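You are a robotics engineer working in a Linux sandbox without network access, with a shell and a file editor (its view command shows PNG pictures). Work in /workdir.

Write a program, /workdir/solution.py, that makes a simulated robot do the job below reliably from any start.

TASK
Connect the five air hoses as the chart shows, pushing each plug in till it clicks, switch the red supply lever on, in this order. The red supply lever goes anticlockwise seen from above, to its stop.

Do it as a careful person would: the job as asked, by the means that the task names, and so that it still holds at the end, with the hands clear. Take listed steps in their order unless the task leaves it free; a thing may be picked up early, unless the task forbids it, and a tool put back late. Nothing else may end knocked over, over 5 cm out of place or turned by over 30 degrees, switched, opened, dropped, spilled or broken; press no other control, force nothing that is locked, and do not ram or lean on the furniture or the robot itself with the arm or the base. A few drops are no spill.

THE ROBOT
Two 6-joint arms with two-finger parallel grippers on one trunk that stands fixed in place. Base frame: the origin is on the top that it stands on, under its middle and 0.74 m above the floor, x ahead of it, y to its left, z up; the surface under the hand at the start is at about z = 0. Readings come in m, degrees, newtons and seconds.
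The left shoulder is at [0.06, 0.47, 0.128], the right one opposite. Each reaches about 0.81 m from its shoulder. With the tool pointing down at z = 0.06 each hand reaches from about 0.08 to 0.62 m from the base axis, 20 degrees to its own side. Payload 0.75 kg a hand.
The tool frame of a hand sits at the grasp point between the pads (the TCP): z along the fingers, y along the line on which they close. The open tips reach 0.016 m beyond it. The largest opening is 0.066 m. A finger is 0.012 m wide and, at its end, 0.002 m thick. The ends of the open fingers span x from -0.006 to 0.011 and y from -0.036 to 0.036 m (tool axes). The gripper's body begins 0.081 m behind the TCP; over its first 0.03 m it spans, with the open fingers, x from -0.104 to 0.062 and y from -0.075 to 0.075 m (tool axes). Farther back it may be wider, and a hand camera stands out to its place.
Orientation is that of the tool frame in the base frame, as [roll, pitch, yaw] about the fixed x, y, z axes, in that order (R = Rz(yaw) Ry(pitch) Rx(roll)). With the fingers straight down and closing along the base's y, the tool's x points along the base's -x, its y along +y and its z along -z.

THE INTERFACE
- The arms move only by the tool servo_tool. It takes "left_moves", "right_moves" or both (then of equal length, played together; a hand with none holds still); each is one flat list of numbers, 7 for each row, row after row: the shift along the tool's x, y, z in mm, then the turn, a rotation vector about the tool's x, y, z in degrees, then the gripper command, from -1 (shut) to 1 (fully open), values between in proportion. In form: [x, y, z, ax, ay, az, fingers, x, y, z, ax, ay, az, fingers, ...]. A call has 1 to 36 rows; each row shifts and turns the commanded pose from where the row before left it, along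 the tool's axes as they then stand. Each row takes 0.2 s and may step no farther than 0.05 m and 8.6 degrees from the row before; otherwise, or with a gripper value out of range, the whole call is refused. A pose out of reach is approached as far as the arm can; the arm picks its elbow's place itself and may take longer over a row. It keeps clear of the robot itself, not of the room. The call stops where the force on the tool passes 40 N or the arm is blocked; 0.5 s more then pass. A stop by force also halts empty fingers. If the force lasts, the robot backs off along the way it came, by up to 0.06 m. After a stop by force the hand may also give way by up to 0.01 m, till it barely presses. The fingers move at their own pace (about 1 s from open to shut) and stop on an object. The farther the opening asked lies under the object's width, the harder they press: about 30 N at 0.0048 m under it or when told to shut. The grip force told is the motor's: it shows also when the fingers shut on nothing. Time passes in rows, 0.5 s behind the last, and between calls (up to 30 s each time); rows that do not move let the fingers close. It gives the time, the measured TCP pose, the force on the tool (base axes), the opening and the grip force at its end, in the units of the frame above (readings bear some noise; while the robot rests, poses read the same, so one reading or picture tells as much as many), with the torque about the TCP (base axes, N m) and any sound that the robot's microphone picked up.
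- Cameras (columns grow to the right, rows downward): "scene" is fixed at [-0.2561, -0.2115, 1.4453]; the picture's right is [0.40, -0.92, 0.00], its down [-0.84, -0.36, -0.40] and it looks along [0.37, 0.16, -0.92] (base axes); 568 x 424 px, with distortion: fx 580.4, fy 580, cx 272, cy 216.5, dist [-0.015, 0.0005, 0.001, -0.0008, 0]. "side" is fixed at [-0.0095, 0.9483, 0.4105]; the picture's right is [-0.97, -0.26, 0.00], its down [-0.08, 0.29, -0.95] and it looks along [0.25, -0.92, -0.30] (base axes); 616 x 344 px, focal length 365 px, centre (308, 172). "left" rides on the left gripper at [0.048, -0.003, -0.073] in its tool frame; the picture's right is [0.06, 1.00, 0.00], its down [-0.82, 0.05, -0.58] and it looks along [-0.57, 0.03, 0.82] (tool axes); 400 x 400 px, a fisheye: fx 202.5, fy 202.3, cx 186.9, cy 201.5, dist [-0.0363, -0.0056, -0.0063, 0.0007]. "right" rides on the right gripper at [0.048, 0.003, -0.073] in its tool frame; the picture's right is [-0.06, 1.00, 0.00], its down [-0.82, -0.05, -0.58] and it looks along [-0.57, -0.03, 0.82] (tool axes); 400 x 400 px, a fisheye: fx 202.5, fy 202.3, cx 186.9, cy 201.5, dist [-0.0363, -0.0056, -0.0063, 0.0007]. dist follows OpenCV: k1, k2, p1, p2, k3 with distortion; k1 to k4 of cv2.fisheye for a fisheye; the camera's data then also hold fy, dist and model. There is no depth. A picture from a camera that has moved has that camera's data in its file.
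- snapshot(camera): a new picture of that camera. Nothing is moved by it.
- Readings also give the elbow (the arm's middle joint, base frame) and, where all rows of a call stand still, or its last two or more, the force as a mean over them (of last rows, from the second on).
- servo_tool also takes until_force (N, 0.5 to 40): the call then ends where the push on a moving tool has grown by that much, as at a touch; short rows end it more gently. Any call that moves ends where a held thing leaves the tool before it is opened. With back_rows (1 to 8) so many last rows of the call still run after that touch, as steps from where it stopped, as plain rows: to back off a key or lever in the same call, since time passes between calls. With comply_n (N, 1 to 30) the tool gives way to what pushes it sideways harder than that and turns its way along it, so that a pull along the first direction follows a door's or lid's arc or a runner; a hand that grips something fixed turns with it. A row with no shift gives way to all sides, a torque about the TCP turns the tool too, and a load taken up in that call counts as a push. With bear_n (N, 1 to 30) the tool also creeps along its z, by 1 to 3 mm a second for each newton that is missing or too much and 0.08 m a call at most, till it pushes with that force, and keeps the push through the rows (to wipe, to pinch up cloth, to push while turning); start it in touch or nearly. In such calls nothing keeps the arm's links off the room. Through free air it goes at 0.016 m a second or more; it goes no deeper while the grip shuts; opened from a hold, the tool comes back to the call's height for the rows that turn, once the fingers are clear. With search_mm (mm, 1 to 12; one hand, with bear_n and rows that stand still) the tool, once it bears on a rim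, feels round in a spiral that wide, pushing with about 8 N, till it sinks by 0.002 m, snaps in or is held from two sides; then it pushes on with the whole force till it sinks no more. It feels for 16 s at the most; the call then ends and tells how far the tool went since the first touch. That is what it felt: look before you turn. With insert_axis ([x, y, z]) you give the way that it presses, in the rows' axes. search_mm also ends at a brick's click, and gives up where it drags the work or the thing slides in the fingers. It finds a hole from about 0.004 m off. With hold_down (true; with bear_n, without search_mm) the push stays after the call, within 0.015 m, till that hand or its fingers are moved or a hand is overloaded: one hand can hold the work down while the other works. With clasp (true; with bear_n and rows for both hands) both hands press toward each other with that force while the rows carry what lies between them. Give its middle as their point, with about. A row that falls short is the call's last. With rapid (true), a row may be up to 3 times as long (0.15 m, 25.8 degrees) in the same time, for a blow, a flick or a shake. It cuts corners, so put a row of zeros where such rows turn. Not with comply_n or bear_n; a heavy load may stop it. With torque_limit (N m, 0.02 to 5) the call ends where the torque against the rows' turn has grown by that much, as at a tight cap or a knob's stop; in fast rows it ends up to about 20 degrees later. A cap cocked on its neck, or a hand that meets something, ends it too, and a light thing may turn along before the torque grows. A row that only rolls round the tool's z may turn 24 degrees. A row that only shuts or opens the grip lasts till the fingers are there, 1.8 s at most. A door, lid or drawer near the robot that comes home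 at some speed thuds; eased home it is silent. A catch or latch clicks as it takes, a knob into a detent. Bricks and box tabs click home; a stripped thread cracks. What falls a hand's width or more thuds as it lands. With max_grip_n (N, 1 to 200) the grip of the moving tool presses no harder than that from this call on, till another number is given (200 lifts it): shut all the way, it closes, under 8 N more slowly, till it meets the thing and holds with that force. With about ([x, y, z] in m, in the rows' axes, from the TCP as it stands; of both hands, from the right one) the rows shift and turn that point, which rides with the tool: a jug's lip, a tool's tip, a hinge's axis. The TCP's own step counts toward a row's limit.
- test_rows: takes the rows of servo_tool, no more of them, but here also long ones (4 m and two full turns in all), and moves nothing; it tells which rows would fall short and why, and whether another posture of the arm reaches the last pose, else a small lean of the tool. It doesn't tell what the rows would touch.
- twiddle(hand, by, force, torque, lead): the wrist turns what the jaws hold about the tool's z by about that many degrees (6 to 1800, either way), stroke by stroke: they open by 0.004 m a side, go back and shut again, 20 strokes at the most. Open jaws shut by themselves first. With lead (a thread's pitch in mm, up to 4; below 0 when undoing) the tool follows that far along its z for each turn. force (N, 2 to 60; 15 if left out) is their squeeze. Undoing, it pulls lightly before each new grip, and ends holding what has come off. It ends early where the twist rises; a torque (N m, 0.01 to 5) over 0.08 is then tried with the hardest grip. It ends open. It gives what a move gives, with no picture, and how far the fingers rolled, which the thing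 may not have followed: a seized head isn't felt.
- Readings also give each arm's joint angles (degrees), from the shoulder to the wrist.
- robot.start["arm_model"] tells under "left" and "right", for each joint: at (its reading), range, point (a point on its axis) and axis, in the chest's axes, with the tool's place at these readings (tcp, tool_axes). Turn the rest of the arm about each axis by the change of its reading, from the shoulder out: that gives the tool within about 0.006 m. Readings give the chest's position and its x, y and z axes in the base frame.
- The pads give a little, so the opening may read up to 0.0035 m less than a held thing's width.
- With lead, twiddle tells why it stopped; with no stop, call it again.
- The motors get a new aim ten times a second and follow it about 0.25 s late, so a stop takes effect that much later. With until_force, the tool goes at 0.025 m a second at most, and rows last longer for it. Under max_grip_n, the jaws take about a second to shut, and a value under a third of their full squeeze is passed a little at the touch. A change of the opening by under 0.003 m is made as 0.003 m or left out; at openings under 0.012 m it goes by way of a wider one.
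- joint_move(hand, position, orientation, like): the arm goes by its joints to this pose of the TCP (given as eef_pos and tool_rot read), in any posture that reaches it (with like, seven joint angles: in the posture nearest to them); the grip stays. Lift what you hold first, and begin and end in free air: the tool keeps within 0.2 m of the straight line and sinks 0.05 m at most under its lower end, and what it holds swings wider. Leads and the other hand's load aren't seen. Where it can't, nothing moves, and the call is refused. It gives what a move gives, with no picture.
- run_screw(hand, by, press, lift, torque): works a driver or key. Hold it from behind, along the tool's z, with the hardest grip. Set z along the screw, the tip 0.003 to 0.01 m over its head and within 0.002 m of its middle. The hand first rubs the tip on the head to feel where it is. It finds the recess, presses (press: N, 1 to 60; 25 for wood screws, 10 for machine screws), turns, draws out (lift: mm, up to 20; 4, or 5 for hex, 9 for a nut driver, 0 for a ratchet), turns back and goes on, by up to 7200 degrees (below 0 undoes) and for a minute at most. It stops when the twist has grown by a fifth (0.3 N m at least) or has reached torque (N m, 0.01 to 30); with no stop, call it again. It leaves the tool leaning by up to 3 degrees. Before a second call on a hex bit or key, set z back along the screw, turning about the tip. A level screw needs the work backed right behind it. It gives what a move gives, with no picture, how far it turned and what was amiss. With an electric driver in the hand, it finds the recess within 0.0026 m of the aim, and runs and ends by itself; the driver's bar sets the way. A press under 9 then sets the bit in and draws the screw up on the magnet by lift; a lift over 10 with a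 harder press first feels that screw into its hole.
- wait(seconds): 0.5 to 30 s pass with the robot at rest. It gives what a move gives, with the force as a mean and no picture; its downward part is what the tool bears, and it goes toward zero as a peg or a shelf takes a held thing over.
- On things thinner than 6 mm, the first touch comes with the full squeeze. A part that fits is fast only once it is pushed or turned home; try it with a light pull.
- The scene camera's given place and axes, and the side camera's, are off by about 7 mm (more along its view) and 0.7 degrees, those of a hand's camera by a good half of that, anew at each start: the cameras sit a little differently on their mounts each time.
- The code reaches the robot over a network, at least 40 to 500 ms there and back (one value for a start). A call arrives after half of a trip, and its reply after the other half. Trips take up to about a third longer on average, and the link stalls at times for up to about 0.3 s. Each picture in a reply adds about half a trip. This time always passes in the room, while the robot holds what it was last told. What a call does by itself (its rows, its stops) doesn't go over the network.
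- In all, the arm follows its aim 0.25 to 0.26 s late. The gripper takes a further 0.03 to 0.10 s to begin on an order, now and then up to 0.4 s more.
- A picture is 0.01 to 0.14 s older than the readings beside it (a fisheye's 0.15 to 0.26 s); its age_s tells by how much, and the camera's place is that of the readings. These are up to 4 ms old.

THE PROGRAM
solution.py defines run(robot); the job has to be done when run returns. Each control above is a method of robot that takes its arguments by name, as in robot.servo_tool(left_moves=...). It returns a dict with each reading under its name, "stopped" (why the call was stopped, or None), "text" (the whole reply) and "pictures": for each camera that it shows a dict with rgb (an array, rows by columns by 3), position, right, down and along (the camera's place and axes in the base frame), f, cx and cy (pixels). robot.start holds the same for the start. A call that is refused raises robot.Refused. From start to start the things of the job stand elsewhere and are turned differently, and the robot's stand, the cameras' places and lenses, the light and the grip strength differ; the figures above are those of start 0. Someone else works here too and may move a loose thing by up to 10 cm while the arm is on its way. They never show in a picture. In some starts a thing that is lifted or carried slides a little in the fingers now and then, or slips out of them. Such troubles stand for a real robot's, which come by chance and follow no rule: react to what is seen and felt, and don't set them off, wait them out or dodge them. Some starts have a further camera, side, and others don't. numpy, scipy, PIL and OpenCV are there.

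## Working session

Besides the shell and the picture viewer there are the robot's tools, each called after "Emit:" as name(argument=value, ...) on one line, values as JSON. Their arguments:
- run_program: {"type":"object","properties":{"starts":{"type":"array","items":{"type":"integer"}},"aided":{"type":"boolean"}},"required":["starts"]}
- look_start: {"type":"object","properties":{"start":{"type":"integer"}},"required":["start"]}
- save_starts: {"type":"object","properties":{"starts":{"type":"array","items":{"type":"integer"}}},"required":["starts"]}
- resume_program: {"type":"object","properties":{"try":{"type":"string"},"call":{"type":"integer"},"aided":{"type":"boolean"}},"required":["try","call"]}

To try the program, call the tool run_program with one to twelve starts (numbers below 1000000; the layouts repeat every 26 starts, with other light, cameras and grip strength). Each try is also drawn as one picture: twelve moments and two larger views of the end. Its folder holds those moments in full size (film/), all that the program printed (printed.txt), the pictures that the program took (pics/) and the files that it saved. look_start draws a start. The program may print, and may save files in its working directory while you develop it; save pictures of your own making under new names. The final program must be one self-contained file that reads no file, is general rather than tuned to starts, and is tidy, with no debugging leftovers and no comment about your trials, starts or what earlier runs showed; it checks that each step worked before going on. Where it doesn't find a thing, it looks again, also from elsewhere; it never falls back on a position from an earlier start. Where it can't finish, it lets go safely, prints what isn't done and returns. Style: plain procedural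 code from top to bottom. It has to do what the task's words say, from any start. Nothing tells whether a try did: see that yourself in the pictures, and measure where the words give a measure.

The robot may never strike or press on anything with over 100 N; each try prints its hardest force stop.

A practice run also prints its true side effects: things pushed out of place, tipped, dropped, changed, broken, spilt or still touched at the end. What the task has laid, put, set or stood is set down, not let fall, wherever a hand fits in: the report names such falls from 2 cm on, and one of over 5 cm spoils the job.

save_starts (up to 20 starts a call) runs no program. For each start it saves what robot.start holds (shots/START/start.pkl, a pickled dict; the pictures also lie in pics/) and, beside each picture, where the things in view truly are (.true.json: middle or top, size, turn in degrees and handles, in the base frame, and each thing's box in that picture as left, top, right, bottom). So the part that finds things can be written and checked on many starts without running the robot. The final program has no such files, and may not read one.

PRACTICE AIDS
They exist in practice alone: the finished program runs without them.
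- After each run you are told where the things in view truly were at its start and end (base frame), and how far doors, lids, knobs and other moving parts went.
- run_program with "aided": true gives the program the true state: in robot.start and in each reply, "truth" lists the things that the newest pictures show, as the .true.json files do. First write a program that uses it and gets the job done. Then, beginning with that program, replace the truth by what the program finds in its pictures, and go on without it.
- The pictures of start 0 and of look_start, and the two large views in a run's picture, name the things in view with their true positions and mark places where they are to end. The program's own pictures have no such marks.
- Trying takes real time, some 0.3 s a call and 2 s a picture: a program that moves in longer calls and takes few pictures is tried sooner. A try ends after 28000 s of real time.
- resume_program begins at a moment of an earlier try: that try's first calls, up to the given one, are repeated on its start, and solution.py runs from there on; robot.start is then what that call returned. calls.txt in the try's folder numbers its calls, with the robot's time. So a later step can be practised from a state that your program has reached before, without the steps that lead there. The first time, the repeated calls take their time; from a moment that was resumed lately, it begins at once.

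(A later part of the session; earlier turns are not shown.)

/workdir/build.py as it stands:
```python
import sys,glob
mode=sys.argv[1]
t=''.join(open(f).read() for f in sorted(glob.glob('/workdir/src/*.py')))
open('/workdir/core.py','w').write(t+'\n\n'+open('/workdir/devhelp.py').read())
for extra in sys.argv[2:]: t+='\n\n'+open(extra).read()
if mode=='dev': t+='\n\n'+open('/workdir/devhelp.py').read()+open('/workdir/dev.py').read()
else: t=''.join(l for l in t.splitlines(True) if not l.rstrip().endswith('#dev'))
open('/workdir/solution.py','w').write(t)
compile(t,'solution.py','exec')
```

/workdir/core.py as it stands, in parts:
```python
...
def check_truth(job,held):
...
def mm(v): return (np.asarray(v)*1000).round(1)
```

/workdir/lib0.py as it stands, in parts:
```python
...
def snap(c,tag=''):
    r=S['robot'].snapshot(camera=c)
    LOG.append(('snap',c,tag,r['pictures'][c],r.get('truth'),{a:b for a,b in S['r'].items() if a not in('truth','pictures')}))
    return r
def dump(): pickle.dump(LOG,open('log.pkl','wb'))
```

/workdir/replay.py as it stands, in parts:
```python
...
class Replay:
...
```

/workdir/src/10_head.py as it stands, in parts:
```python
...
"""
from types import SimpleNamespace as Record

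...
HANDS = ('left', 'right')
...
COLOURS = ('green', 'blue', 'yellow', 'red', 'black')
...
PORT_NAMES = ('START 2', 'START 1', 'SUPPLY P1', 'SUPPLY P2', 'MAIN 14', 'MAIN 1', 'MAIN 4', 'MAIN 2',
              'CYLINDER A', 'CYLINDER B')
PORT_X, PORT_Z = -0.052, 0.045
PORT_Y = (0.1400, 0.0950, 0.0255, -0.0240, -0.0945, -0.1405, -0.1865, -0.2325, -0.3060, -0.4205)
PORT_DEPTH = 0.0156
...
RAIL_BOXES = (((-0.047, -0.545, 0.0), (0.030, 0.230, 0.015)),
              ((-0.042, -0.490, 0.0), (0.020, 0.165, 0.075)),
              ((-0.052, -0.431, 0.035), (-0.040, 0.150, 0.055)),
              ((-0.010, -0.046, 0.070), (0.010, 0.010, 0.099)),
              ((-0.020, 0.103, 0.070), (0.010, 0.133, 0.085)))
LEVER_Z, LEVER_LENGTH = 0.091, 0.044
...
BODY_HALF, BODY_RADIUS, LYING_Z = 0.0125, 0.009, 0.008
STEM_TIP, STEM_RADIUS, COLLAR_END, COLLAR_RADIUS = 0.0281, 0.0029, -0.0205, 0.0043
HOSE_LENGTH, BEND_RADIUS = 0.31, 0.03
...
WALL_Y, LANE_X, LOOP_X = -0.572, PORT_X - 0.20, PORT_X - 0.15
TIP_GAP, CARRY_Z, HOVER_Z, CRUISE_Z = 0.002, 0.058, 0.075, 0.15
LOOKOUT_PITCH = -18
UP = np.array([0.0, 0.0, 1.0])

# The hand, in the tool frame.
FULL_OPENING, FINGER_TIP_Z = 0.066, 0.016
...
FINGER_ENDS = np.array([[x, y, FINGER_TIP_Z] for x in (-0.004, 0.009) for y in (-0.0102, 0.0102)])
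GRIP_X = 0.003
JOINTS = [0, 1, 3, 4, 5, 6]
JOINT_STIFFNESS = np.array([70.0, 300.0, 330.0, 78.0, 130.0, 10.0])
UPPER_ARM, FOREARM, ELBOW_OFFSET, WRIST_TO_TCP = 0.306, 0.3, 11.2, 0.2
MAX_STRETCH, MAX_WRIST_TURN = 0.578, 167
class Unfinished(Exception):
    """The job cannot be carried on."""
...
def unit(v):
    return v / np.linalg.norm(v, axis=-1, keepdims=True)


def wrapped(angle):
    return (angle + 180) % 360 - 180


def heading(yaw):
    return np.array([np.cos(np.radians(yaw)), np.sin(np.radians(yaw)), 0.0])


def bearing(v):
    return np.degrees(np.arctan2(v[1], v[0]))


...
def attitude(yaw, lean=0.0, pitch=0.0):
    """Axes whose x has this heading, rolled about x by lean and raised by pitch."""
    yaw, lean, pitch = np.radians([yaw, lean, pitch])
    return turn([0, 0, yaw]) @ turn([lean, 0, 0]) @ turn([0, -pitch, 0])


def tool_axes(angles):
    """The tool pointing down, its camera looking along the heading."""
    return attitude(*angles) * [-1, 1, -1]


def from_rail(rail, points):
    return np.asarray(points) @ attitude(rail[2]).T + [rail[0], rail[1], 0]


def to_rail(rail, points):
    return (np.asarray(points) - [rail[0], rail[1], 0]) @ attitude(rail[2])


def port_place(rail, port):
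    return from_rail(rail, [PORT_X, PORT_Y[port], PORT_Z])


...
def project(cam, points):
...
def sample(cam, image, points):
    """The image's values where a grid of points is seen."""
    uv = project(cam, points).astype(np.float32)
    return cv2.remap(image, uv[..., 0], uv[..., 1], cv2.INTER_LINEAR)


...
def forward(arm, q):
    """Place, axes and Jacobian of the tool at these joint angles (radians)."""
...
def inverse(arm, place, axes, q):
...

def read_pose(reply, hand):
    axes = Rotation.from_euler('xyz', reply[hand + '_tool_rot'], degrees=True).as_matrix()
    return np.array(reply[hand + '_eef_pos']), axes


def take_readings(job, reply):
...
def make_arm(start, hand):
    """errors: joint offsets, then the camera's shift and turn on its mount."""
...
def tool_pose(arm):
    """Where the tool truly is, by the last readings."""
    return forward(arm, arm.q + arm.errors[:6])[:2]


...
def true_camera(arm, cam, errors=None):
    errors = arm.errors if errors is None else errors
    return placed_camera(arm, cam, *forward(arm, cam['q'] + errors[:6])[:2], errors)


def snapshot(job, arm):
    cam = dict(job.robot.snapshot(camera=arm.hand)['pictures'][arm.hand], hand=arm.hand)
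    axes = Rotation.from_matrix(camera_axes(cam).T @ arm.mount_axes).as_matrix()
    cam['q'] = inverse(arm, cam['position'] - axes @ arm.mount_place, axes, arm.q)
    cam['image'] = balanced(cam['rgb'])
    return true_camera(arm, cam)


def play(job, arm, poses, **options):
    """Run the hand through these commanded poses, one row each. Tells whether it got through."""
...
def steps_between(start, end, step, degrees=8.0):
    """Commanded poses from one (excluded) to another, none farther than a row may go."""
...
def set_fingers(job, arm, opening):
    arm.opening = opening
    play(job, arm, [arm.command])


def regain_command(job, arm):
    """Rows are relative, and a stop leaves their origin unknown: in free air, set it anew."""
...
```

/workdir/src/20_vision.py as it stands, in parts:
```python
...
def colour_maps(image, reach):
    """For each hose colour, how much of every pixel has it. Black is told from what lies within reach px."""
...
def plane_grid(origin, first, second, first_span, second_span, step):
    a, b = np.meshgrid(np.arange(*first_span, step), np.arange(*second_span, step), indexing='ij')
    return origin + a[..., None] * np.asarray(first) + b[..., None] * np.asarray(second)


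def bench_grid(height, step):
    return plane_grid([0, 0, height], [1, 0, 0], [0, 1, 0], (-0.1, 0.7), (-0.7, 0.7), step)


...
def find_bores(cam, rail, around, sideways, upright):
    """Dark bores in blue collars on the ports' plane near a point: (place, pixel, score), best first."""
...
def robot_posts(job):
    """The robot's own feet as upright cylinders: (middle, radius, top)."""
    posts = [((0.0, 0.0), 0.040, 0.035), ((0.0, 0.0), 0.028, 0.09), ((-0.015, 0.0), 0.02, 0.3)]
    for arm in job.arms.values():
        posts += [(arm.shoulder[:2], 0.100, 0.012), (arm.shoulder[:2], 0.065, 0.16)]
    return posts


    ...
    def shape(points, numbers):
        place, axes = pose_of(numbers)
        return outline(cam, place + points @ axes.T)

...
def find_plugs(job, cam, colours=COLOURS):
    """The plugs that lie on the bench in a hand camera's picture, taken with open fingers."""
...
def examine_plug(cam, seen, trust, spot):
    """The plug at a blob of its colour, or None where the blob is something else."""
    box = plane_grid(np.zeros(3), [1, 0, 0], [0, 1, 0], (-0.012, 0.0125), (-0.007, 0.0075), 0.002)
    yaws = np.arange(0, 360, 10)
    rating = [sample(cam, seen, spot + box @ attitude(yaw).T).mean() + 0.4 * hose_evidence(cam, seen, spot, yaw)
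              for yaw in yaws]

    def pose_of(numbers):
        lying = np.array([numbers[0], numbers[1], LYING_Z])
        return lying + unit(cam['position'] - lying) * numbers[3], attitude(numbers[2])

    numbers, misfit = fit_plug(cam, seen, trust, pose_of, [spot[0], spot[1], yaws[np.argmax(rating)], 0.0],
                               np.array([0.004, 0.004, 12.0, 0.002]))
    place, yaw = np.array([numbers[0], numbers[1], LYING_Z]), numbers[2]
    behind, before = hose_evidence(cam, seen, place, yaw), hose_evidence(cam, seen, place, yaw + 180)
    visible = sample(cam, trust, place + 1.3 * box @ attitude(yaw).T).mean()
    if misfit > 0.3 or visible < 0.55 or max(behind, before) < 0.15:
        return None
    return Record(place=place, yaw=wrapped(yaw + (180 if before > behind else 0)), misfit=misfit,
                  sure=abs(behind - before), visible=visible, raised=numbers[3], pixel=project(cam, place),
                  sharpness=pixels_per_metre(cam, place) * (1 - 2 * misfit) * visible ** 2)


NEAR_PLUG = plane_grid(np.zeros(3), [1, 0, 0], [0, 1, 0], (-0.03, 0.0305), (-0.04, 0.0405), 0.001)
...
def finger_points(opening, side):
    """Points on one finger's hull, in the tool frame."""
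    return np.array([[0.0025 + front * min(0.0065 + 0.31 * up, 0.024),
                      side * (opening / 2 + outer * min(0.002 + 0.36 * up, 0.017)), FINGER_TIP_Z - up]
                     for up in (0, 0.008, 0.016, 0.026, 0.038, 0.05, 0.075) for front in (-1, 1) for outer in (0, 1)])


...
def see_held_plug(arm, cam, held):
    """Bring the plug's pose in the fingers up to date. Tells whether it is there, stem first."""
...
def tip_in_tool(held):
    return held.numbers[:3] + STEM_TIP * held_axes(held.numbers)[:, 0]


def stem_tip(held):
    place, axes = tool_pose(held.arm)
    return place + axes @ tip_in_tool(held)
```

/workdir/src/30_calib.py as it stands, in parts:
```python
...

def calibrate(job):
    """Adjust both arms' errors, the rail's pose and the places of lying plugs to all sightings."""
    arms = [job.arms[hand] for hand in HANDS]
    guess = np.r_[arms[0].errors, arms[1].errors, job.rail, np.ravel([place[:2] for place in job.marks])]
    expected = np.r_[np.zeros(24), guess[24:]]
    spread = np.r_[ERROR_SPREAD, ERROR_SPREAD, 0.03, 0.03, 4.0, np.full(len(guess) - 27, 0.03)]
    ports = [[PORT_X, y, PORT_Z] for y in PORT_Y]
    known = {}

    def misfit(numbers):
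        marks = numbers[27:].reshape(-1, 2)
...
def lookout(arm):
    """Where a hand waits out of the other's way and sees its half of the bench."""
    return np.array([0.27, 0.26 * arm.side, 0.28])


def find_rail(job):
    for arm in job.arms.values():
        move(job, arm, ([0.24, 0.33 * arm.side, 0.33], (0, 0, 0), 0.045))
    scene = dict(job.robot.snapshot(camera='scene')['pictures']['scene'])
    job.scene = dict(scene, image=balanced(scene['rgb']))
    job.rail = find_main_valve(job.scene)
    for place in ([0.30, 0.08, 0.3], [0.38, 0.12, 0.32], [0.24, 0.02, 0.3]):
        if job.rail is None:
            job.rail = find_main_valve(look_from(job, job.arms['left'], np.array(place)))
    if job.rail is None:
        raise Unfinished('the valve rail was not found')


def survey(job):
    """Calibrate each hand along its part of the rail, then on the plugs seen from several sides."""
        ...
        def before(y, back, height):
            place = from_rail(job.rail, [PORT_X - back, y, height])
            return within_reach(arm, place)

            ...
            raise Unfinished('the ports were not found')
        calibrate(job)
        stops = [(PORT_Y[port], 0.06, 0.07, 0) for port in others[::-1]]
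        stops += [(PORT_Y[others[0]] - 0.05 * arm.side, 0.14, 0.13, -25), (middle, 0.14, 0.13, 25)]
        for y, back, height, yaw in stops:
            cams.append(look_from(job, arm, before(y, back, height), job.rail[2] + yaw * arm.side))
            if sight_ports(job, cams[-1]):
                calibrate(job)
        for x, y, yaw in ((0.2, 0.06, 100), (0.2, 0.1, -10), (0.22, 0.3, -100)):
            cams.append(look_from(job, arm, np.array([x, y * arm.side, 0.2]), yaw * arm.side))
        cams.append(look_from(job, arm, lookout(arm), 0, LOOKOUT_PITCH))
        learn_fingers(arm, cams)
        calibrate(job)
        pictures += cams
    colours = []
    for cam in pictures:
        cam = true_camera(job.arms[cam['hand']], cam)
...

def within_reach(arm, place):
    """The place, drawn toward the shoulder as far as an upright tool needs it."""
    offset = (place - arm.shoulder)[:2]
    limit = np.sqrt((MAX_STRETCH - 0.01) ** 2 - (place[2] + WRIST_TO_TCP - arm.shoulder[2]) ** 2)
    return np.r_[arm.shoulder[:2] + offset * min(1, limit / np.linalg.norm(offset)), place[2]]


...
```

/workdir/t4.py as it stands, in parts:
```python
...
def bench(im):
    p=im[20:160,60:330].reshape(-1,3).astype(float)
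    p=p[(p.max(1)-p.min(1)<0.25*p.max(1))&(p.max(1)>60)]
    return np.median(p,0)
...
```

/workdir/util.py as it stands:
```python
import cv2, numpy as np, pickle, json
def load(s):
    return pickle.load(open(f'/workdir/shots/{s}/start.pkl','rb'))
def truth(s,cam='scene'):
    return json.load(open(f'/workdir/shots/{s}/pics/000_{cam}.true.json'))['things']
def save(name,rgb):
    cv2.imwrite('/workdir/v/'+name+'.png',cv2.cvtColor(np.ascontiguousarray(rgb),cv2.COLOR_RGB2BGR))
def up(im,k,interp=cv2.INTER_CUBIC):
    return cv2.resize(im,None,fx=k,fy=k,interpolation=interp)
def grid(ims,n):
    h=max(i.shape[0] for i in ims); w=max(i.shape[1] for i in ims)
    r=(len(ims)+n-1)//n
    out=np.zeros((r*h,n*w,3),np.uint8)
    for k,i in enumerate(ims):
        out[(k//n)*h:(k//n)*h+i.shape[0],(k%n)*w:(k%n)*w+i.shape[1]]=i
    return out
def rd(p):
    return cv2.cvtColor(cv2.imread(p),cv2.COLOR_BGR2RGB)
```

View /workdir/v/a.png

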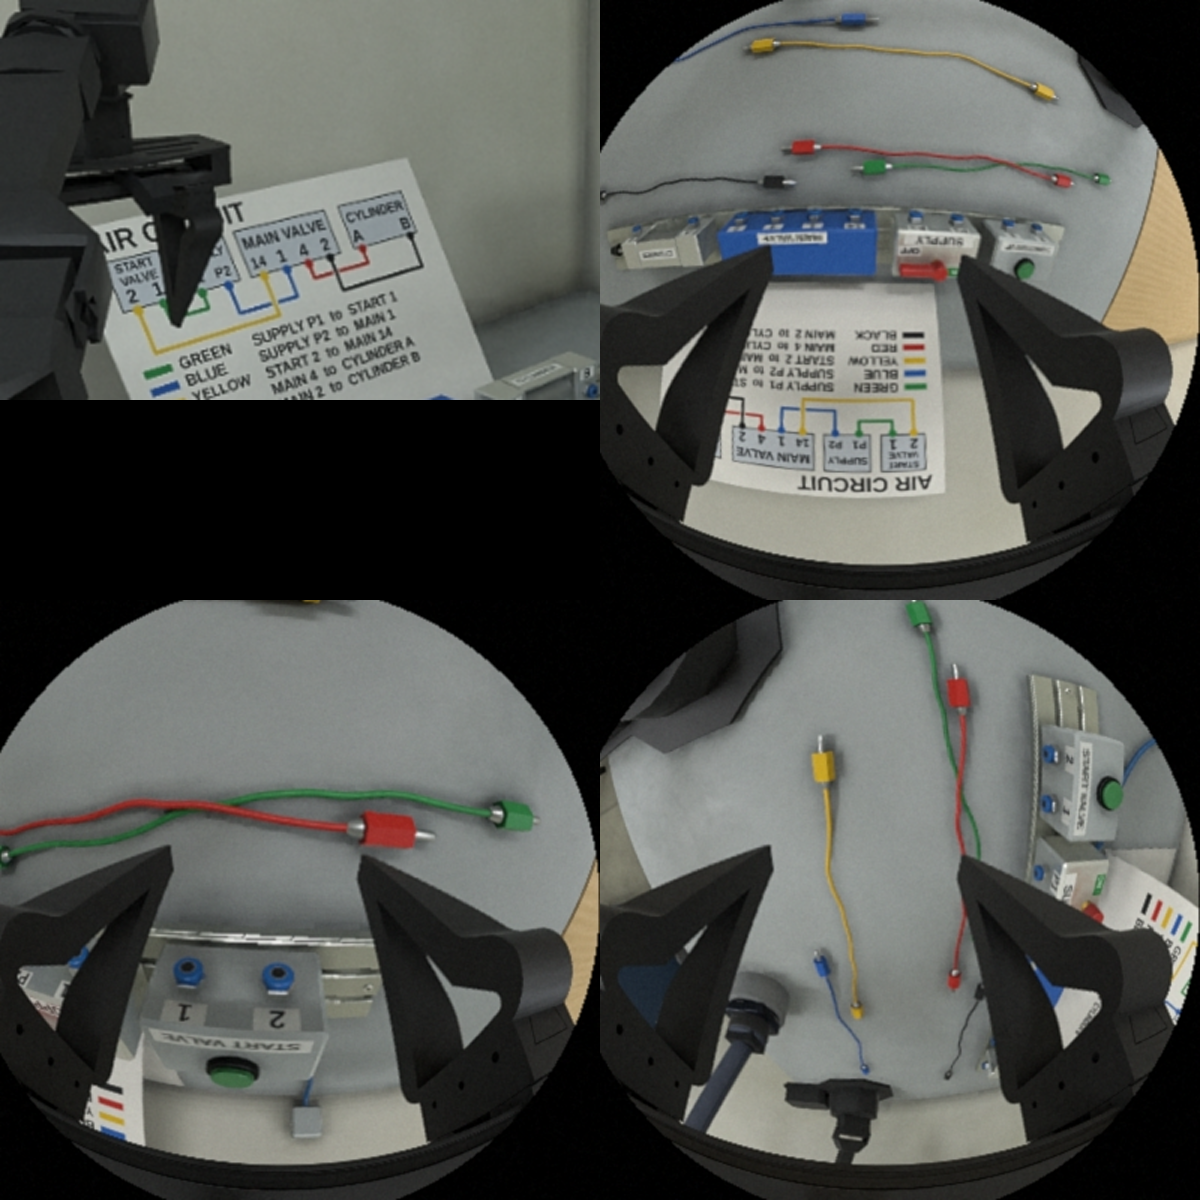

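```bash
cd /workdir && cat > src/40_plan.py <<'EOF'


# ---------------------------------------------------------------- planning a grasp

HAND_BODY = np.array([[x, y, z] for x in (-0.104, -0.05, 0.0, 0.062) for y in (-0.075, -0.03, 0.03, 0.075)
                      for z in (-0.081, -0.14)] + [[x, y, -0.064] for x in (0.03, 0.07) for y in (-0.022, 0.022)])


def seated_box(port):
    low = np.array([PORT_X + COLLAR_END - BODY_HALF, PORT_Y[port] - BODY_RADIUS, PORT_Z - BODY_RADIUS])
    return low, np.array([PORT_X, PORT_Y[port] + BODY_RADIUS, PORT_Z + BODY_RADIUS])


def room_for_hand(job, place, angles, opening):
    """How near the hand comes to the rail, the plugs seated in it, the wall and the robot's feet."""
    points = np.vstack([finger_points(opening, -1), finger_points(opening, 1), HAND_BODY])
    points = place + points @ tool_axes(angles).T
    boxes = np.array(list(RAIL_BOXES) + [seated_box(port) for port in job.seated])
    local = to_rail(job.rail, points)[:, None]
    beyond = np.maximum(boxes[:, 0] - local, local - boxes[:, 1])
    rail = (np.linalg.norm(np.maximum(beyond, 0), axis=2) + np.minimum(beyond.max(2), 0)).min()
    feet = min(np.maximum(np.linalg.norm(points[:, :2] - middle, axis=1) - radius, points[:, 2] - top).min()
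               for middle, radius, top in robot_posts(job))
    return min(rail, feet - 0.008, points[:, 1].min() - WALL_Y)


def grip_place(place, angles):
    """Where the tool stands when it holds a plug lying there, the lower fingertip just off the bench."""
    axes = tool_axes(angles)
    height = TIP_GAP - (FINGER_ENDS @ axes[2]).min()
    along = (LYING_Z - height - axes[2, 0] * GRIP_X) / axes[2, 2]
    return np.r_[place[:2], LYING_Z] - axes @ [GRIP_X, 0, along]


def seating_lean(job, arm, port, pitch):
    """The least lean with which this arm reaches the port holding a plug at this pitch, or None."""
    place = port_place(job.rail, port) - 0.013 * heading(job.rail[2]) + 0.009 * UP
    for lean in (0, 5, 10, 15):
        angles = (job.rail[2], -lean * arm.side, pitch)
        if reach_left(arm, place, angles) > 0.012:
            return angles[1]
    return None


def clutter_cost(plug, opening, skew):
    """How much of other things the fingers would land on or sweep in."""
    local = NEAR_PLUG @ attitude(skew)
    x, y = np.abs(local[..., 0]), np.abs(local[..., 1])
    swept = (x < 0.011) & (y < opening / 2 + 0.004)
    brushed = (x < 0.014) & (y < opening / 2 + 0.009) & (plug.clutter > 2)
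    return plug.clutter[swept | brushed].sum() / 40


def hose_end(job, colour, port):
    """1 for the port of a hose's left end, -1 for that of its right one."""
    return 1 if port == min(job.wiring[colour]) else -1


def bent_yaw(job, yaw, end):
    """A plug's heading, counted so that turning it to the rail's bends the hose into a plain U."""
    return job.rail[2] + 110 * end + wrapped(yaw - job.rail[2] - 110 * end)


def grasps(job, arm, plug, port=None):
    """This arm's best way to take the plug for each way round the wrist can turn, cheapest first.

    With a port, only the one that can seat the plug there.
    """
    if np.linalg.norm((plug.place - arm.shoulder)[:2]) > 0.67:
        return []
    if port is None:
        yaws, leans = wrapped(plug.yaw) + np.array([0, -180, 180, -360, 360]), (0, -12, 12, -24, 24)
        pitches = {pitch: 0 for pitch in (10, 0, -15, 20)}
    else:
        yaws, leans = [bent_yaw(job, plug.yaw, hose_end(job, plug.colour, port))], (0, -12, 12)
        pitches = {pitch: seating_lean(job, arm, port, pitch) for pitch in (10, 0, 20)}
    ways = []
    for skew, opening in product((0, -10, 10, -20, 20), (0.038, 0.031, 0.026)):
        if opening > 0.024 + 0.0006 * abs(skew):
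            fingers = (skew / 15) ** 2 + (0.038 - opening) ** 2 / 0.00015 + clutter_cost(plug, opening, skew)
            ways += [(fingers + abs(pitch - 10) / 25 + abs(later) / 15 + (lean / 12) ** 2, skew, lean, pitch, opening)
                     for lean in leans for pitch, later in pitches.items() if later is not None]
    found = []
    for yaw in yaws:
        best, reaches = Record(cost=np.inf), {}
        for cost, skew, lean, pitch, opening in sorted(ways) if abs(yaw - bearing(plug.place - arm.shoulder)) < 200 else []:
            if cost > best.cost:
                break
            angles = (yaw + skew, lean, pitch)
            if angles not in reaches:
                place = grip_place(plug.place, angles)
                reaches[angles] = place, min(reach_left(arm, place + up * UP, angles) for up in (0, 0.05))
            place, reach = reaches[angles]
            room = room_for_hand(job, place, angles, opening) if reach > 0.004 else 0
            cost += max(0.008 - room, 0) * 200 + max(0.02 - reach, 0) * 40 + trouble(job, plug, angles)
            if room > 0.002 and cost < best.cost:
                best = Record(cost=cost, arm=arm, plug=plug, angles=np.array(angles), place=place, opening=opening,
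                              skew=skew, reversed=abs(wrapped(yaw - plug.yaw)) > 90)
        found += [best] if best.cost < np.inf else []
    return sorted(found, key=lambda grasp: grasp.cost)


def trouble(job, plug, angles):
    """What speaks against a grasp because ones like it have failed."""
    return sum(1.0 + 2.5 * np.exp(-(np.linalg.norm(angles - failed.angles) / 12) ** 2) for failed in job.failures
               if np.linalg.norm(failed.plug.place - plug.place) < 0.025 and failed.plug.colour == plug.colour)


# ---------------------------------------------------------------- choosing what to do next

EXTRA_MOVE = 5.0


def free_ports(job, colour):
    return [port for port in job.wiring[colour] if port not in job.seated]


def anchor_of(job, colour):
    """Where the hose leaves its one seated plug, or None."""
    for port in job.wiring[colour]:
        if port in job.seated:
            return port_place(job.rail, port) + (COLLAR_END - BODY_HALF) * heading(job.rail[2])
    return None


def dragged(plug, *stops):
    """A guess at where a plug gets to while the hose's other end is carried through these places."""
    place, yaw = plug.place, plug.yaw
    for stop in stops:
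        offset = (place - stop) * [1, 1, 0]
        pulled = np.linalg.norm(offset) - HOSE_LENGTH - 0.02
        if pulled > 0:
            place = place - unit(offset) * pulled
            yaw += min(pulled / 0.08, 1) * wrapped(bearing(offset) - yaw)
    return Record(place=place, yaw=yaw, colour=plug.colour)


def way_to_port(job, port):
    return [from_rail(job.rail, [x, PORT_Y[port], 0]) for x in (LANE_X + 0.03, PORT_X - BODY_HALF)]


def awkwardness(job, plug, port):
    """About how many extra moves a plug that lies so needs before it can go into the port."""
    yaw, excess = bent_yaw(job, plug.yaw, hose_end(job, plug.colour, port)), np.inf
    for arm in job.servers[port]:
        offset = plug.place - arm.shoulder
        far = np.hypot(offset[0], offset[1])
        excess = min(excess, (max(far - 0.54, 0) + max(0.22 - far, 0)) / 0.07
                     + max(abs(yaw - bearing(offset)) - 150, 0) / 40)
    excess += (max(0.11 - np.hypot(*plug.place[:2]), 0) + max(plug.place[0] - job.rail[0] - PORT_X + 0.06, 0)) / 0.05
    return min(excess, 1) + 0.15 * excess


def prospects(job, ends, ports):
    """About how many extra moves the loose ends of a hose need before they are in these ports."""
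    if len(ports) == 1:
        return 1.5 * awkwardness(job, ends[0], ports[0]) if ends else 0.7
    return min(awkwardness(job, order[0], first)
               + prospects(job, [dragged(end, *way_to_port(job, first)) for end in order[1:]], [second])
               for order in permutations(ends) for first, second in permutations(ports))


def under_loop(job, colour, place):
    """Whether this hose will hang over the place once it is connected."""
    x, y, _ = to_rail(job.rail, place)
    left, right = (PORT_Y[port] for port in sorted(job.wiring[colour]))
    return x > LOOP_X and right - 0.025 < y < left + 0.025


def resting_places(job, plug, mates):
    """Where the plug could be laid down with its hose at ease, and what each is worth: cheapest first."""
    ports, anchor, spots = free_ports(job, plug.colour), anchor_of(job, plug.colour), []
    if anchor is None:
        for x, y in product((LANE_X - 0.03, LANE_X + 0.01, LANE_X + 0.05, LANE_X + 0.09), np.arange(-0.39, 0.4, 0.03)):
            place = np.array([job.rail[0] + x, y, LYING_Z])
            away = place - (mates[0].place if mates else plug.place - 0.3 * heading(plug.yaw))
            spots += [(place, plug.yaw + wrapped(bearing(away) + bend - plug.yaw),
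                       abs(bend) / 70 + 8 * max(HOSE_LENGTH - np.linalg.norm(away), 0)) for bend in (0, -35, 35)]
    else:
        end = hose_end(job, plug.colour, ports[0])
        for arc, chord, bend in product(range(-45, 166, 15), (1.0, 0.85), (0, -25, 25)):
            place = anchor + chord * (HOSE_LENGTH + 0.01) * np.sinc(arc / 360) * heading(job.rail[2] + end * (180 - arc / 2))
            spots.append((np.r_[place[:2], LYING_Z], job.rail[2] + end * (180 - arc) + bend,
                          abs(bend) / 50 + 3 * (1 - chord) + max(arc - 90, 0) / 60))
    rated = []
    for place, yaw, strain in spots:
        if place[0] < 0.02 or to_rail(job.rail, place)[0] > PORT_X - 0.07 or np.linalg.norm(place - plug.place) < 0.02:
            continue
        spot = Record(place=place, yaw=yaw, colour=plug.colour)
        others = [np.linalg.norm(other.place - place) for other in job.plugs if other is not plug]
        spot.cost = (strain + EXTRA_MOVE * prospects(job, [spot] + [dragged(mate, place) for mate in mates], ports)
                     + 8 * litter_at(job, place) + 8 * np.exp(-(np.array(others) / 0.04) ** 2).sum()
                     + 2.5 * any(under_loop(job, colour, place) for colour in COLOURS if not free_ports(job, colour))
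                     + 2 * np.linalg.norm(place - plug.place))
        rated.append(spot)
    return sorted(rated, key=lambda spot: spot.cost)


def laying_angles(job, grasp, spot):
    """The tool's angles when it lays the plug on the spot, or None where the arm cannot do that."""
    yaw, ports = grasp.plug.yaw, free_ports(job, spot.colour)
    if len(ports) == 1:
        yaw = bent_yaw(job, yaw, hose_end(job, spot.colour, ports[0]))
    angles = grasp.angles + [spot.yaw - yaw, 0, 0]
    place = grip_place(spot.place, angles)
    if (min(reach_left(grasp.arm, place + up * UP, angles) for up in (0, 0.05)) > 0.004
            and room_for_hand(job, place, angles, 0.03) > 0.012):
        return angles
    return None


def moves_for(job, plug):
    """What can be done with this plug: records with a cost, a grasp, and a port or a spot to take it to."""
    ports = free_ports(job, plug.colour)
    mates = [other for other in job.plugs if other.colour == plug.colour and other is not plug]
    start = -EXTRA_MOVE * prospects(job, [plug] + mates, ports) + 3 * plug.doubt
    start -= 1.0 * any(under_loop(job, colour, plug.place) for colour in COLOURS if colour != plug.colour)
    moves = []
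    for port in ports:
        if len(ports) == 1:
            after = -1.0 + 2.0 * sum(under_loop(job, plug.colour, other.place) for other in job.plugs if other is not plug)
        else:
            after = EXTRA_MOVE * prospects(job, [dragged(mate, *way_to_port(job, port)) for mate in mates],
                                           [other for other in ports if other != port])
            after += max(-20 - hose_end(job, plug.colour, port) * bent_yaw(job, plug.yaw, hose_end(job, plug.colour, port)), 0) / 15
        for arm in job.servers[port]:
            moves += [Record(cost=start + grasp.cost + after + job.misses.count((arm.hand, port)), grasp=grasp, port=port)
                      for grasp in grasps(job, arm, plug, port)]
    if not moves or min(move.cost for move in moves) > 1.5:
        spots = resting_places(job, plug, mates)
        for arm in job.arms.values():
            near = [spot for spot in spots if np.linalg.norm((spot.place - arm.shoulder)[:2]) < 0.6]
            for grasp in grasps(job, arm, plug):
                spot = next((spot for spot in near if laying_angles(job, grasp, spot) is not None), None)
                if spot:
                    again = job.shifts.count(plug.colour)
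                    moves.append(Record(cost=start + grasp.cost + EXTRA_MOVE + spot.cost - 1.5 + again,
                                        grasp=grasp, port=None, spot=spot))
    return moves
EOF
cat > src/50_act.py <<'EOF'


# ---------------------------------------------------------------- looking for the plugs

def travel(job, arm, place, angles):
    """Go there over the top of everything, and round the arm's own base."""
    place, angles = np.array(place, float), np.array(angles, float)
    legs = []
    if np.linalg.norm((place - arm.place)[:2]) > 0.04 or np.abs(angles - arm.angles).max() > 25:
        start, end = (within_reach(arm, np.r_[at[:2], max(at[2], CRUISE_Z)], held)
                      for at, held in ((arm.place, arm.angles), (place, angles)))
        legs += [(np.r_[arm.place[:2], max(arm.place[2], CARRY_Z)], arm.angles, 0.03), (start, arm.angles, 0.045)]
        (near, first), (far, last) = ((np.hypot(*(at - arm.shoulder)[:2]), bearing(at - arm.shoulder)) for at in (start, end))
        for t, turned in ((0.25, 0.12), (0.5, 0.5), (0.75, 0.88), (1.0, 1.0)):
            at = arm.shoulder + (near + (far - near) * t) * heading(first + (last - first) * t)
            at = np.array([min(at[0], max(start[0], end[0], 0.3)), at[1], start[2] + (end[2] - start[2]) * t])
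            now = arm.angles + (angles - arm.angles) * turned + [(last - first) * (t - turned), 0, 0]
            legs.append((within_reach(arm, at, now), now, 0.045))
    return move(job, arm, *legs, (place, angles, 0.03), rest=2)


def park(job, arm):
    """Take the empty hand to its lookout."""
    arm.opening = FULL_OPENING
    for _ in range(3):
        if np.linalg.norm(arm.place - lookout(arm)) > 0.001 or arm.adrift:
            travel(job, arm, lookout(arm), (0, 0, LOOKOUT_PITCH))
            regain_command(job, arm)


def other_arm(job, arm):
    return job.arms['right' if arm.hand == 'left' else 'left']


def note_plugs(job, cam):
    """Add what a picture shows to what is known of the loose plugs and of the litter of hoses."""
    for plug in find_plugs(job, cam, [colour for colour in COLOURS if free_ports(job, colour)]):
        if all(colour != plug.colour or np.linalg.norm(place - plug.place) > 0.02 for colour, place in job.phantoms):
            job.sightings.append(plug)
    job.litter = np.maximum(job.litter, sample(cam, cam['things'], bench_grid(0.004, LITTER_STEP)))
    job.plugs = []
    for plug in sorted(job.sightings, key=lambda plug: -plug.sharpness):
        alike = sum(other.colour == plug.colour for other in job.plugs)
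        if alike < len(free_ports(job, plug.colour)) and all(
                np.linalg.norm(plug.place - other.place) > (0.028 if other.colour == plug.colour else 0.01)
                for other in job.plugs):
            job.plugs.append(plug)


def litter_at(job, place):
    row, column = np.round((place[:2] - BENCH_CORNER) / LITTER_STEP).astype(int)
    return job.litter[max(row - 7, 0):row + 8, max(column - 7, 0):column + 8].mean()


def look_round(job, last):
    """Find the loose plugs, from as many places as it takes. last is the arm that is still out over the bench."""
    job.sightings, job.litter = [], np.zeros(bench_grid(0, LITTER_STEP).shape[:2])
    views = [(last, (0.2, 0.08, 0.22), -20), (last, None, 0), (other_arm(job, last), None, 0)]
    extra = [((0.2, 0.08, 0.22), 70), ((0.29, 0.3, 0.2), 90), ((0.12, 0.17, 0.17), -100), ((0.27, 0.12, 0.17), -90),
             ((0.3, 0.42, 0.2), 0)]
    views += [(arm, place, yaw) for place, yaw in extra for arm in (other_arm(job, last), last)]
    for count, (arm, place, yaw) in enumerate(views):
        if count >= 3 and sum(plug.doubt < 0.5 for plug in job.plugs) == len(PORT_Y) - len(job.seated):
            break
        if place is None:
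            park(job, arm)
        else:
            park(job, other_arm(job, arm))
            arm.opening, angles = FULL_OPENING, (yaw * arm.side, 0, LOOKOUT_PITCH)
            place = np.array(place) * [1, arm.side, 1]
            place[0] = min(place[0], job.rail[0] - 0.1)
            travel(job, arm, within_reach(arm, place, angles), angles)
        note_plugs(job, snapshot(job, arm))
    print('  look', count, ' '.join('%s(%.2f,%.2f,%d)%s' % (p.colour[:3], *p.place[:2], p.yaw, '?' * (p.doubt >= 0.5)) for p in job.plugs))  #dev


def look_closer(job, grasp):
    """The plug as seen from just above it, following it if it has been moved; None if it is gone."""
    arm, plug = grasp.arm, grasp.plug
    park(job, other_arm(job, arm))
    arm.opening = FULL_OPENING
    for height in (HOVER_Z, 0.17):
        place = np.r_[grasp.place[:2], height]
        if room_for_hand(job, place, grasp.angles, FULL_OPENING) < 0.012:
            place[2] = max(place[2], 0.125)
        travel(job, arm, within_reach(arm, place, grasp.angles), grasp.angles)
        mates = [other.place for other in job.plugs if other.colour == plug.colour and other is not plug]
        seen = [other for other in find_plugs(job, snapshot(job, arm), [plug.colour])
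                if np.linalg.norm(other.place - plug.place) < (0.03 if height == HOVER_Z else 0.13)
                and all(np.linalg.norm(other.place - place) > 0.02 for place in mates)]
        if seen:
            closest = min(seen, key=lambda other: np.linalg.norm(other.place - plug.place))
            closest.close = arm if np.linalg.norm(closest.place - plug.place) < 0.03 else None
            return closest
    return None


def next_move(job):
    """The cheapest move, its plug checked from close by; None where there is nothing to be done."""
    moves = [move for plug in job.plugs for move in moves_for(job, plug)]
    latest = None
    for patience in range(8):
        if not moves:
            break
        best = min(moves, key=lambda move: move.cost - (1 + patience) * (move.grasp.plug is latest))
        plug = best.grasp.plug
        if plug is latest and plug.close is best.grasp.arm:
            return best
        latest = look_closer(job, best.grasp)
        print('  closer', plug.colour, plug.place[:2].round(3), 'cost %.1f' % best.cost, '->', latest and (latest.place[:2].round(3), round(latest.yaw)))  #dev
        job.plugs = [other for other in job.plugs if other is not plug]
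        moves = [move for move in moves if move.grasp.plug is not plug]
        if latest:
            job.plugs.append(latest)
            moves += moves_for(job, latest)
        elif plug.colour == 'black':
            job.phantoms.append((plug.colour, plug.place))
    return None


# ---------------------------------------------------------------- picking, carrying and laying down

def lowest_tip(arm):
    place, axes = tool_pose(arm)
    return (place + (FINGER_ENDS + np.sign(FINGER_ENDS) * [0, max(arm.width / 2 - BODY_RADIUS, 0), 0]) @ axes.T)[:, 2].min()


def way_down(angles):
    """The fingers go down along their own lean."""
    return tool_axes(angles)[:, 2] * [1, 1, 0] * (abs(angles[1]) > 5) - UP


def descend(job, arm, place, angles):
    """Lower the hand to a place at the bench in steps, each making up for how far it trailed the last."""
    lead = np.zeros(3)
    for height, step in ((0.028, 0.015), (0.007, 0.009), (0.0, 0.004)):
        goal = place - way_down(angles) * height
        if not move(job, arm, (goal + lead, angles, step), rest=2):
            return False
        error = goal - tool_pose(arm)[0]
        lead += np.clip(error, -0.008, 0.008) if height > 0.01 else np.clip(error, -0.002, 0.002)
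    if error[2] < -0.0015:
        return move(job, arm, (goal + lead, angles, 0.004), rest=2)
    return True


def rise(job, arm):
    place = arm.place - way_down(arm.angles) * max(CARRY_Z - arm.place[2], 0.02)
    return move(job, arm, (place, arm.angles, 0.015), rest=1)


def holding(arm):
    return 0.0125 < arm.width < 0.0215


def pick(job, grasp):
    """Take the plug from the bench and lift it. Gives what is known of it in the fingers, or None."""
    arm, angles = grasp.arm, grasp.angles
    arm.opening = grasp.opening
    if not travel(job, arm, grasp.place - way_down(angles) * 0.05, angles):
        return None
    reached = descend(job, arm, grasp.place, angles)
    print('   down', mm(tool_pose(arm)[0] - grasp.place), 'gap', mm(lowest_tip(arm)), arm.force, end=' ')  #dev
    if reached and lowest_tip(arm) < 0.0075:
        set_fingers(job, arm, 0.0)
        print('width', mm(arm.width), end=' ')  #dev
        if not holding(arm):
            set_fingers(job, arm, grasp.opening)
    place, axes = tool_pose(arm)
    depth = (axes.T @ (grasp.plug.place - place))[2]
    rise(job, arm)
    print('lifted', mm(arm.width))  #dev
    if arm.opening == 0 and holding(arm):
        return Record(arm=arm, colour=grasp.plug.colour, grasp=grasp,
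                      numbers=np.array([GRIP_X, 0, depth, 0, angles[2], 0]))
    return None


def hose_needed(job, anchor, place, yaw):
    """The length of hose from a seated plug to a plug with this pose."""
    chord = (place + COLLAR_END * heading(yaw) - anchor)[:2]
    bends = np.radians(np.abs([wrapped(bearing(chord) - job.rail[2] - 180), wrapped(bearing(chord) - yaw)]))
    return np.linalg.norm(chord) + BEND_RADIUS * (bends - np.sin(bends)).sum()


def carry(job, held, place, angles):
    """Carry the plug there, out round the front of the hoses that hang from the rail."""
    arm, anchor, legs = held.arm, anchor_of(job, held.colour), []
    start, end = to_rail(job.rail, arm.place), to_rail(job.rail, place)
    for t in np.linspace(0, 1, 8)[1:-1]:
        x, y, _ = start + (end - start) * [t, min(max(t - 0.1, 0) / 0.7, 1), 0]
        now = arm.angles + (angles - arm.angles) * t
        if abs(end[1] - start[1]) > 0.06:
            loops = any(colour != held.colour and abs(PORT_Y[port] - y) < 0.12 for port, colour in job.seated.items())
            x = min(x, LANE_X + (0.01 if loops else 0.04)) if t < 0.8 else x
        for x in sorted(np.arange(x - 0.1, PORT_X - 0.05, 0.01), key=lambda other: abs(other - x)):
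            at = from_rail(job.rail, [x, y, CARRY_Z])
            yaw = now[0] + 180 * held.grasp.reversed
            if (reach_left(arm, at, now) > 0 and room_for_hand(job, at, now, 0.02) > 0.015
                    and (anchor is None or hose_needed(job, anchor, at, yaw) < HOSE_LENGTH - 0.005)):
                legs.append((at, now, 0.025))
                break
    return move(job, arm, *legs, (place, angles, 0.02), rest=2) and holding(arm)


def let_go(job, arm):
    set_fingers(job, arm, 0.028)
    rise(job, arm)


def lay_down(job, held, spots):
    """Set the plug down on the first of these spots that the arm can reach, else right where it is."""
    arm = held.arm
    ways = ((spot.place, laying_angles(job, held.grasp, spot)) for spot in spots)
    place, angles = next((way for way in ways if way[1] is not None), (held.grasp.plug.place, held.grasp.angles))
    place = grip_place(place, angles)
    if holding(arm) and not carry(job, held, place - way_down(angles) * (CARRY_Z - place[2]), angles):
        place, angles = np.r_[arm.place[:2], place[2]], arm.angles
    if holding(arm):
        descend(job, arm, place, angles)
    let_go(job, arm)


# ---------------------------------------------------------------- seating a plug

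def seating_angles(job, held, port):
    """The tool's angles that put the held plug along the port, or None where the hand cannot stand so."""
    yaw, pitch = job.rail[2] - held.numbers[3], held.numbers[4]
    lean = seating_lean(job, held.arm, port, pitch)
    return np.array([yaw, lean, pitch]) if lean is not None and -16 < pitch < 32 else None


def line_up(job, held, goal, angles, tolerance):
    """Run the stem's tip up to the goal, always the same way so that the joints trail alike."""
    arm, axis = held.arm, heading(job.rail[2])
    place = goal - tool_axes(angles) @ tip_in_tool(held)
    for _ in range(6):
        if not move(job, arm, (place + held.lead - 0.025 * axis, angles, 0.02), (place + held.lead, angles, 0.009), rest=2):
            return False
        error = goal - stem_tip(held)
        print('   line', mm(error), mm(held.lead))  #dev
        if np.abs(error @ attitude(job.rail[2]) * [0.4, 1, 1]).max() < tolerance:
            break
        held.lead += np.clip(error, -0.008, 0.008) * 0.85
    return holding(arm)


def find_mouth(job, cam, port):
    """The middle of the port's mouth, corrected across the line of sight by the picture."""
    expected = port_place(job.rail, port)
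    for place, _, _ in find_bores(cam, job.rail, expected, 0.007, 0.007)[:1]:
        sight = unit(place - cam['position'])
        return cam['position'] + sight * (sight @ (expected - cam['position']))
    return None


def press(job, held, lined, depth, force):
    """Send the stem's tip to this depth in the port, pushing with this force. Gives the depth that it has.

    The joints are springs, so they are commanded as far beyond as the force bends them.
    """
    arm, axis = held.arm, heading(job.rail[2])
    place, _, jacobian = forward(arm, arm.q + arm.errors[:6])
    wrench = np.r_[force * axis, np.cross(stem_tip(held) - place, force * axis)]
    q = inverse(arm, lined.command[0] + (depth - lined.depth) * axis, lined.command[1], arm.q)
    pose = forward(arm, q + jacobian.T @ wrench / JOINT_STIFFNESS)[:2]
    lined.going = play(job, arm, steps_between(arm.command, pose, 0.012 if force else 0.005) + [pose] * 2)
    print('   press %.1f %d' % (depth * 1000, force), mm((stem_tip(held) - lined.mouth) @ attitude(job.rail[2])), arm.force, mm(arm.width), 'SNAP' * ('snap' in job.heard))  #dev
    return (stem_tip(held) - lined.mouth) @ axis


def push_home(job, held, lined):
    """Feed the stem in and push until it clicks, then ease off. Gives the depth that it came to."""
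    depth = press(job, held, lined, max(lined.depth, 0.008), 0)
    for force in (4, 8, 13, 18, 22, 26, 30):
        stuck_outside, missed = force > 8 and depth < 0.0045, depth > PORT_DEPTH + 0.006
        if 'snap' in job.heard or stuck_outside or missed or not lined.going or not holding(held.arm):
            break
        depth = press(job, held, lined, np.clip(depth + 0.002, 0.004, PORT_DEPTH), force)
    if lined.going:
        press(job, held, lined, min(depth, PORT_DEPTH) - 0.002, 0)
    return depth


def grip_again(job, held, lined):
    """Let a plug that sticks half way settle in the port, and take it afresh."""
    set_fingers(job, held.arm, 0.026)
    depth = (stem_tip(held) - lined.mouth) @ heading(job.rail[2])
    press(job, held, lined, depth - 0.003, 0)
    set_fingers(job, held.arm, 0.0)
    return holding(held.arm) and see_held_plug(held.arm, snapshot(job, held.arm), held)


def seat(job, held, port):
    """Put the held plug into the port. Tells whether it clicked home."""
    arm, axis, mouth = held.arm, heading(job.rail[2]), port_place(job.rail, port)
    held.lead, job.heard = np.array([0.002, 0.0, 0.002]), ''
    angles = seating_angles(job, held, port)
    if angles is None or not carry(job, held, mouth - 0.085 * axis + 0.012 * UP, angles):
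        return False
    nudges = [(0, 0), (0, -0.0025), (0, 0.0025), (0.002, 0), (-0.002, 0)]
    for _ in range(8):
        if not nudges or angles is None or not line_up(job, held, mouth - 0.018 * axis, angles, 0.003):
            break
        cam = snapshot(job, arm)
        seen = see_held_plug(arm, cam, held)
        print('   held', seen, held.note, mm(held.numbers[:3]), held.numbers[3:].round(1), check_truth(job, held))  #dev
        if not seen:
            break
        before, angles = angles, seating_angles(job, held, port)
        if angles is None or np.abs(angles - before).max() > 8:
            continue
        found = find_mouth(job, cam, port)
        print('   mouth', None if found is None else mm(found - port_place(job.rail, port)))  #dev
        mouth = mouth if found is None else found
        aim = mouth + attitude(job.rail[2]) @ [0, *nudges.pop(0)]
        if not line_up(job, held, aim - 0.004 * axis, angles, 0.0008):
            break
        lined = Record(command=arm.command, depth=(stem_tip(held) - aim) @ axis, mouth=aim, going=True)
        depth = push_home(job, held, lined)
        for _ in range(2):
            if 'snap' not in job.heard and lined.going and 0.005 < depth < PORT_DEPTH + 0.006 and grip_again(job, held, lined):
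                print('   again', held.note, mm(held.numbers[:3]), held.numbers[3:].round(1), check_truth(job, held))  #dev
                depth = push_home(job, held, lined)
        if 'snap' in job.heard:
            return True
        if not lined.going or not holding(arm):
            break
        if depth < 0.0045 and len(nudges) == 4 and depth > 0.001:
            nudges[:2] = nudges[1::-1]
    move(job, arm, (arm.place - 0.04 * axis, arm.angles, 0.01), rest=1)
    return False


def make_move(job, move):
    """Pick the plug, and seat it or lay it where it can be taken better."""
    grasp, port = move.grasp, move.port
    arm, plug = grasp.arm, grasp.plug
    print('%.0f' % job.reply['time'], arm.hand, plug.colour, plug.place[:2].round(3), grasp.angles.round(), grasp.opening, 'grasp %.1f cost %.1f' % (grasp.cost, move.cost), '->', PORT_NAMES[port] if port is not None else (move.spot.place[:2].round(3), round(move.spot.yaw)))  #dev
    mates = [other for other in job.plugs if other.colour == plug.colour and other is not plug]
    held = pick(job, grasp)
    if held is None:
        job.failures.append(grasp)
        let_go(job, arm)
    elif port is None:
        job.shifts.append(plug.colour)
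        lay_down(job, held, [move.spot])
    elif not see_held_plug(arm, snapshot(job, arm), held):
        print('   not seen', held.note)  #dev
        job.failures.append(grasp)
        lay_down(job, held, [])
    elif seat(job, held, port):
        job.seated[port] = plug.colour
        print('The', plug.colour, 'hose has clicked into', PORT_NAMES[port])
        let_go(job, arm)
    else:
        print('   NOT SEATED')  #dev
        job.misses.append((arm.hand, port))
        lay_down(job, held, resting_places(job, plug, mates))
EOF
cat > src/60_lever.py <<'EOF'


# ---------------------------------------------------------------- the lever

LEVER_ANGLES = (0, 0, 25)


def lever_angle(job, cam):
    """How far the lever stands anticlockwise from OFF, or None where it is not seen."""
    red = colour_maps(cam['image'], 3)['red']
    handle = plane_grid([0, 0, LEVER_Z + 0.003], [1, 0, 0], [0, 1, 0], (0.018, LEVER_LENGTH - 0.002), (-0.004, 0.0045), 0.001)
    angles = np.arange(-15, 106)
    cover = np.array([sample(cam, red, from_rail(job.rail, handle @ attitude(angle - 90).T)).mean() for angle in angles])
    return angles[cover > 0.85 * cover.max()].mean() if cover.max() > 0.5 else None


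def look_at_lever(job, arm):
    arm.opening = FULL_OPENING
    for back, aside in ((0.0, 0.0), (0.02, 0.02), (0.02, -0.03)):
        angles = (job.rail[2], 0, 0)
        travel(job, arm, within_reach(arm, from_rail(job.rail, [-0.03 - back, aside - 0.012, CRUISE_Z]), angles), angles)
        angle = lever_angle(job, snapshot(job, arm))
        if angle is not None:
            return angle
    raise Unfinished('the supply lever was not found')


def switch_on(job):
    """Push the lever round with the shut fingers until it is felt and seen to stand at its stop."""
    arm = job.arms['left']
    angles = np.array([job.rail[2], 0, 0]) + LEVER_ANGLES

    def behind(angle, gap, height=0.0):
        """The fingertips beside the handle as it stands at this angle."""
        tip = from_rail(job.rail, attitude(angle - 90) @ [0.033, -0.011 - gap, LEVER_Z + 0.001 + height])
        return tip - tool_axes(angles) @ [0.0025, 0, 0.010]

    park(job, other_arm(job, arm))
    angle = look_at_lever(job, arm)
    for beyond in (0.010, 0.014, 0.018, 0.022):
        arm.opening = 0.0
        travel(job, arm, behind(angle, 0.010, 0.04), angles)
        move(job, arm, (behind(angle, 0.010, 0.02), angles, 0.008), rest=2)
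        lead = np.clip(behind(angle, 0.010, 0.02) - tool_pose(arm)[0], -0.008, 0.008) * UP
        move(job, arm, (behind(angle, 0.010) + lead, angles, 0.008), rest=2)
        print('   lever', angle, mm(tool_pose(arm)[0] - behind(angle, 0.010)))  #dev
        for now, gap in [(now, -0.003) for now in np.arange(angle, 90, 15)] + [(90, -0.003), (90, -beyond)]:
            if not move(job, arm, (behind(now, gap) + lead, angles, 0.004), rest=1):
                break
            error = behind(now, gap) - tool_pose(arm)[0]
            lead += np.clip(error, -0.002, 0.002) * UP
            print('   ', now, mm(error), arm.force, job.reply.get('heard'))  #dev
        move(job, arm, (behind(90, 0.008) + lead, angles, 0.008), (behind(90, 0.008, 0.05), angles, 0.015))
        angle = look_at_lever(job, arm)
        print('   lever now', angle)  #dev
        if angle > 85:
            return
    raise Unfinished('the supply lever is not at its stop')
EOF
cat > src/70_main.py <<'EOF'


# ---------------------------------------------------------------- the job

def connect_hoses(job):
    job.servers = [[arm for arm in job.arms.values() if seating_lean(job, arm, port, 10) is not None]
                   for port in range(len(PORT_Y))]
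    last, idle = job.arms['right'], 0
    for _ in range(40):
        if len(job.seated) == len(PORT_Y) or idle == 3:
            break
        look_round(job, last)
        move = next_move(job)
        if move:
            make_move(job, move)
            last, idle = move.grasp.arm, 0
        else:
            job.phantoms, idle = [], idle + 1
        if job.reply['time'] > 1500: break  #dev
    missing = ['%s hose to %s' % (colour, PORT_NAMES[port]) for colour in COLOURS for port in free_ports(job, colour)]
    if missing:
        raise Unfinished('not connected: ' + ', '.join(missing) + '; the supply lever is left off')


def run(robot):
    job = Record(robot=robot, arms={hand: make_arm(robot.start, hand) for hand in HANDS}, heard='', rail=None,
                 views=[], marks=[], seated={}, plugs=[], phantoms=[], failures=[], misses=[], shifts=[])
    take_readings(job, robot.start)
    try:
        find_rail(job)
        survey(job)
        job.wiring = {'green': (1, 2), 'blue': (3, 5), 'yellow': (0, 4), 'red': (6, 8), 'black': (7, 9)}
        connect_hoses(job)
        switch_on(job)
        print('All five hoses are connected and the supply is on.')
    except Unfinished as reason:
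        print('Not done:', reason)
    for arm in job.arms.values():
        park(job, arm)
EOF
python3 - <<'EOF'
p='/workdir/src/30_calib.py'; t=open(p).read()
t=t[:t.index('\n\ndef within_reach')]
t=t.replace("return within_reach(arm, place)","return within_reach(arm, place, (0, 0, 0))")
t=t.replace("(0.22, 0.3, -100)","(0.26, 0.27, -100)").replace("[0.24, 0.33 * arm.side, 0.33]","[0.27, 0.31 * arm.side, 0.33]").replace("[0.27, 0.26 * arm.side, 0.28]","[0.27, 0.28 * arm.side, 0.28]")
t=t.replace("    calibrate(job)\n    return pictures\n","    calibrate(job)\n")
open(p,'w').write(t)
p='/workdir/src/10_head.py'; t=open(p).read()
t=t.replace("from types import","from itertools import permutations, product\nfrom types import")
t=t.replace("LOOKOUT_PITCH = -18\n","LOOKOUT_PITCH = -18\nBENCH_CORNER, LITTER_STEP = np.array([-0.1, -0.7]), 0.003\n")
t=t.replace("GRIP_X = 0.003","GRIP_X = 0.002")
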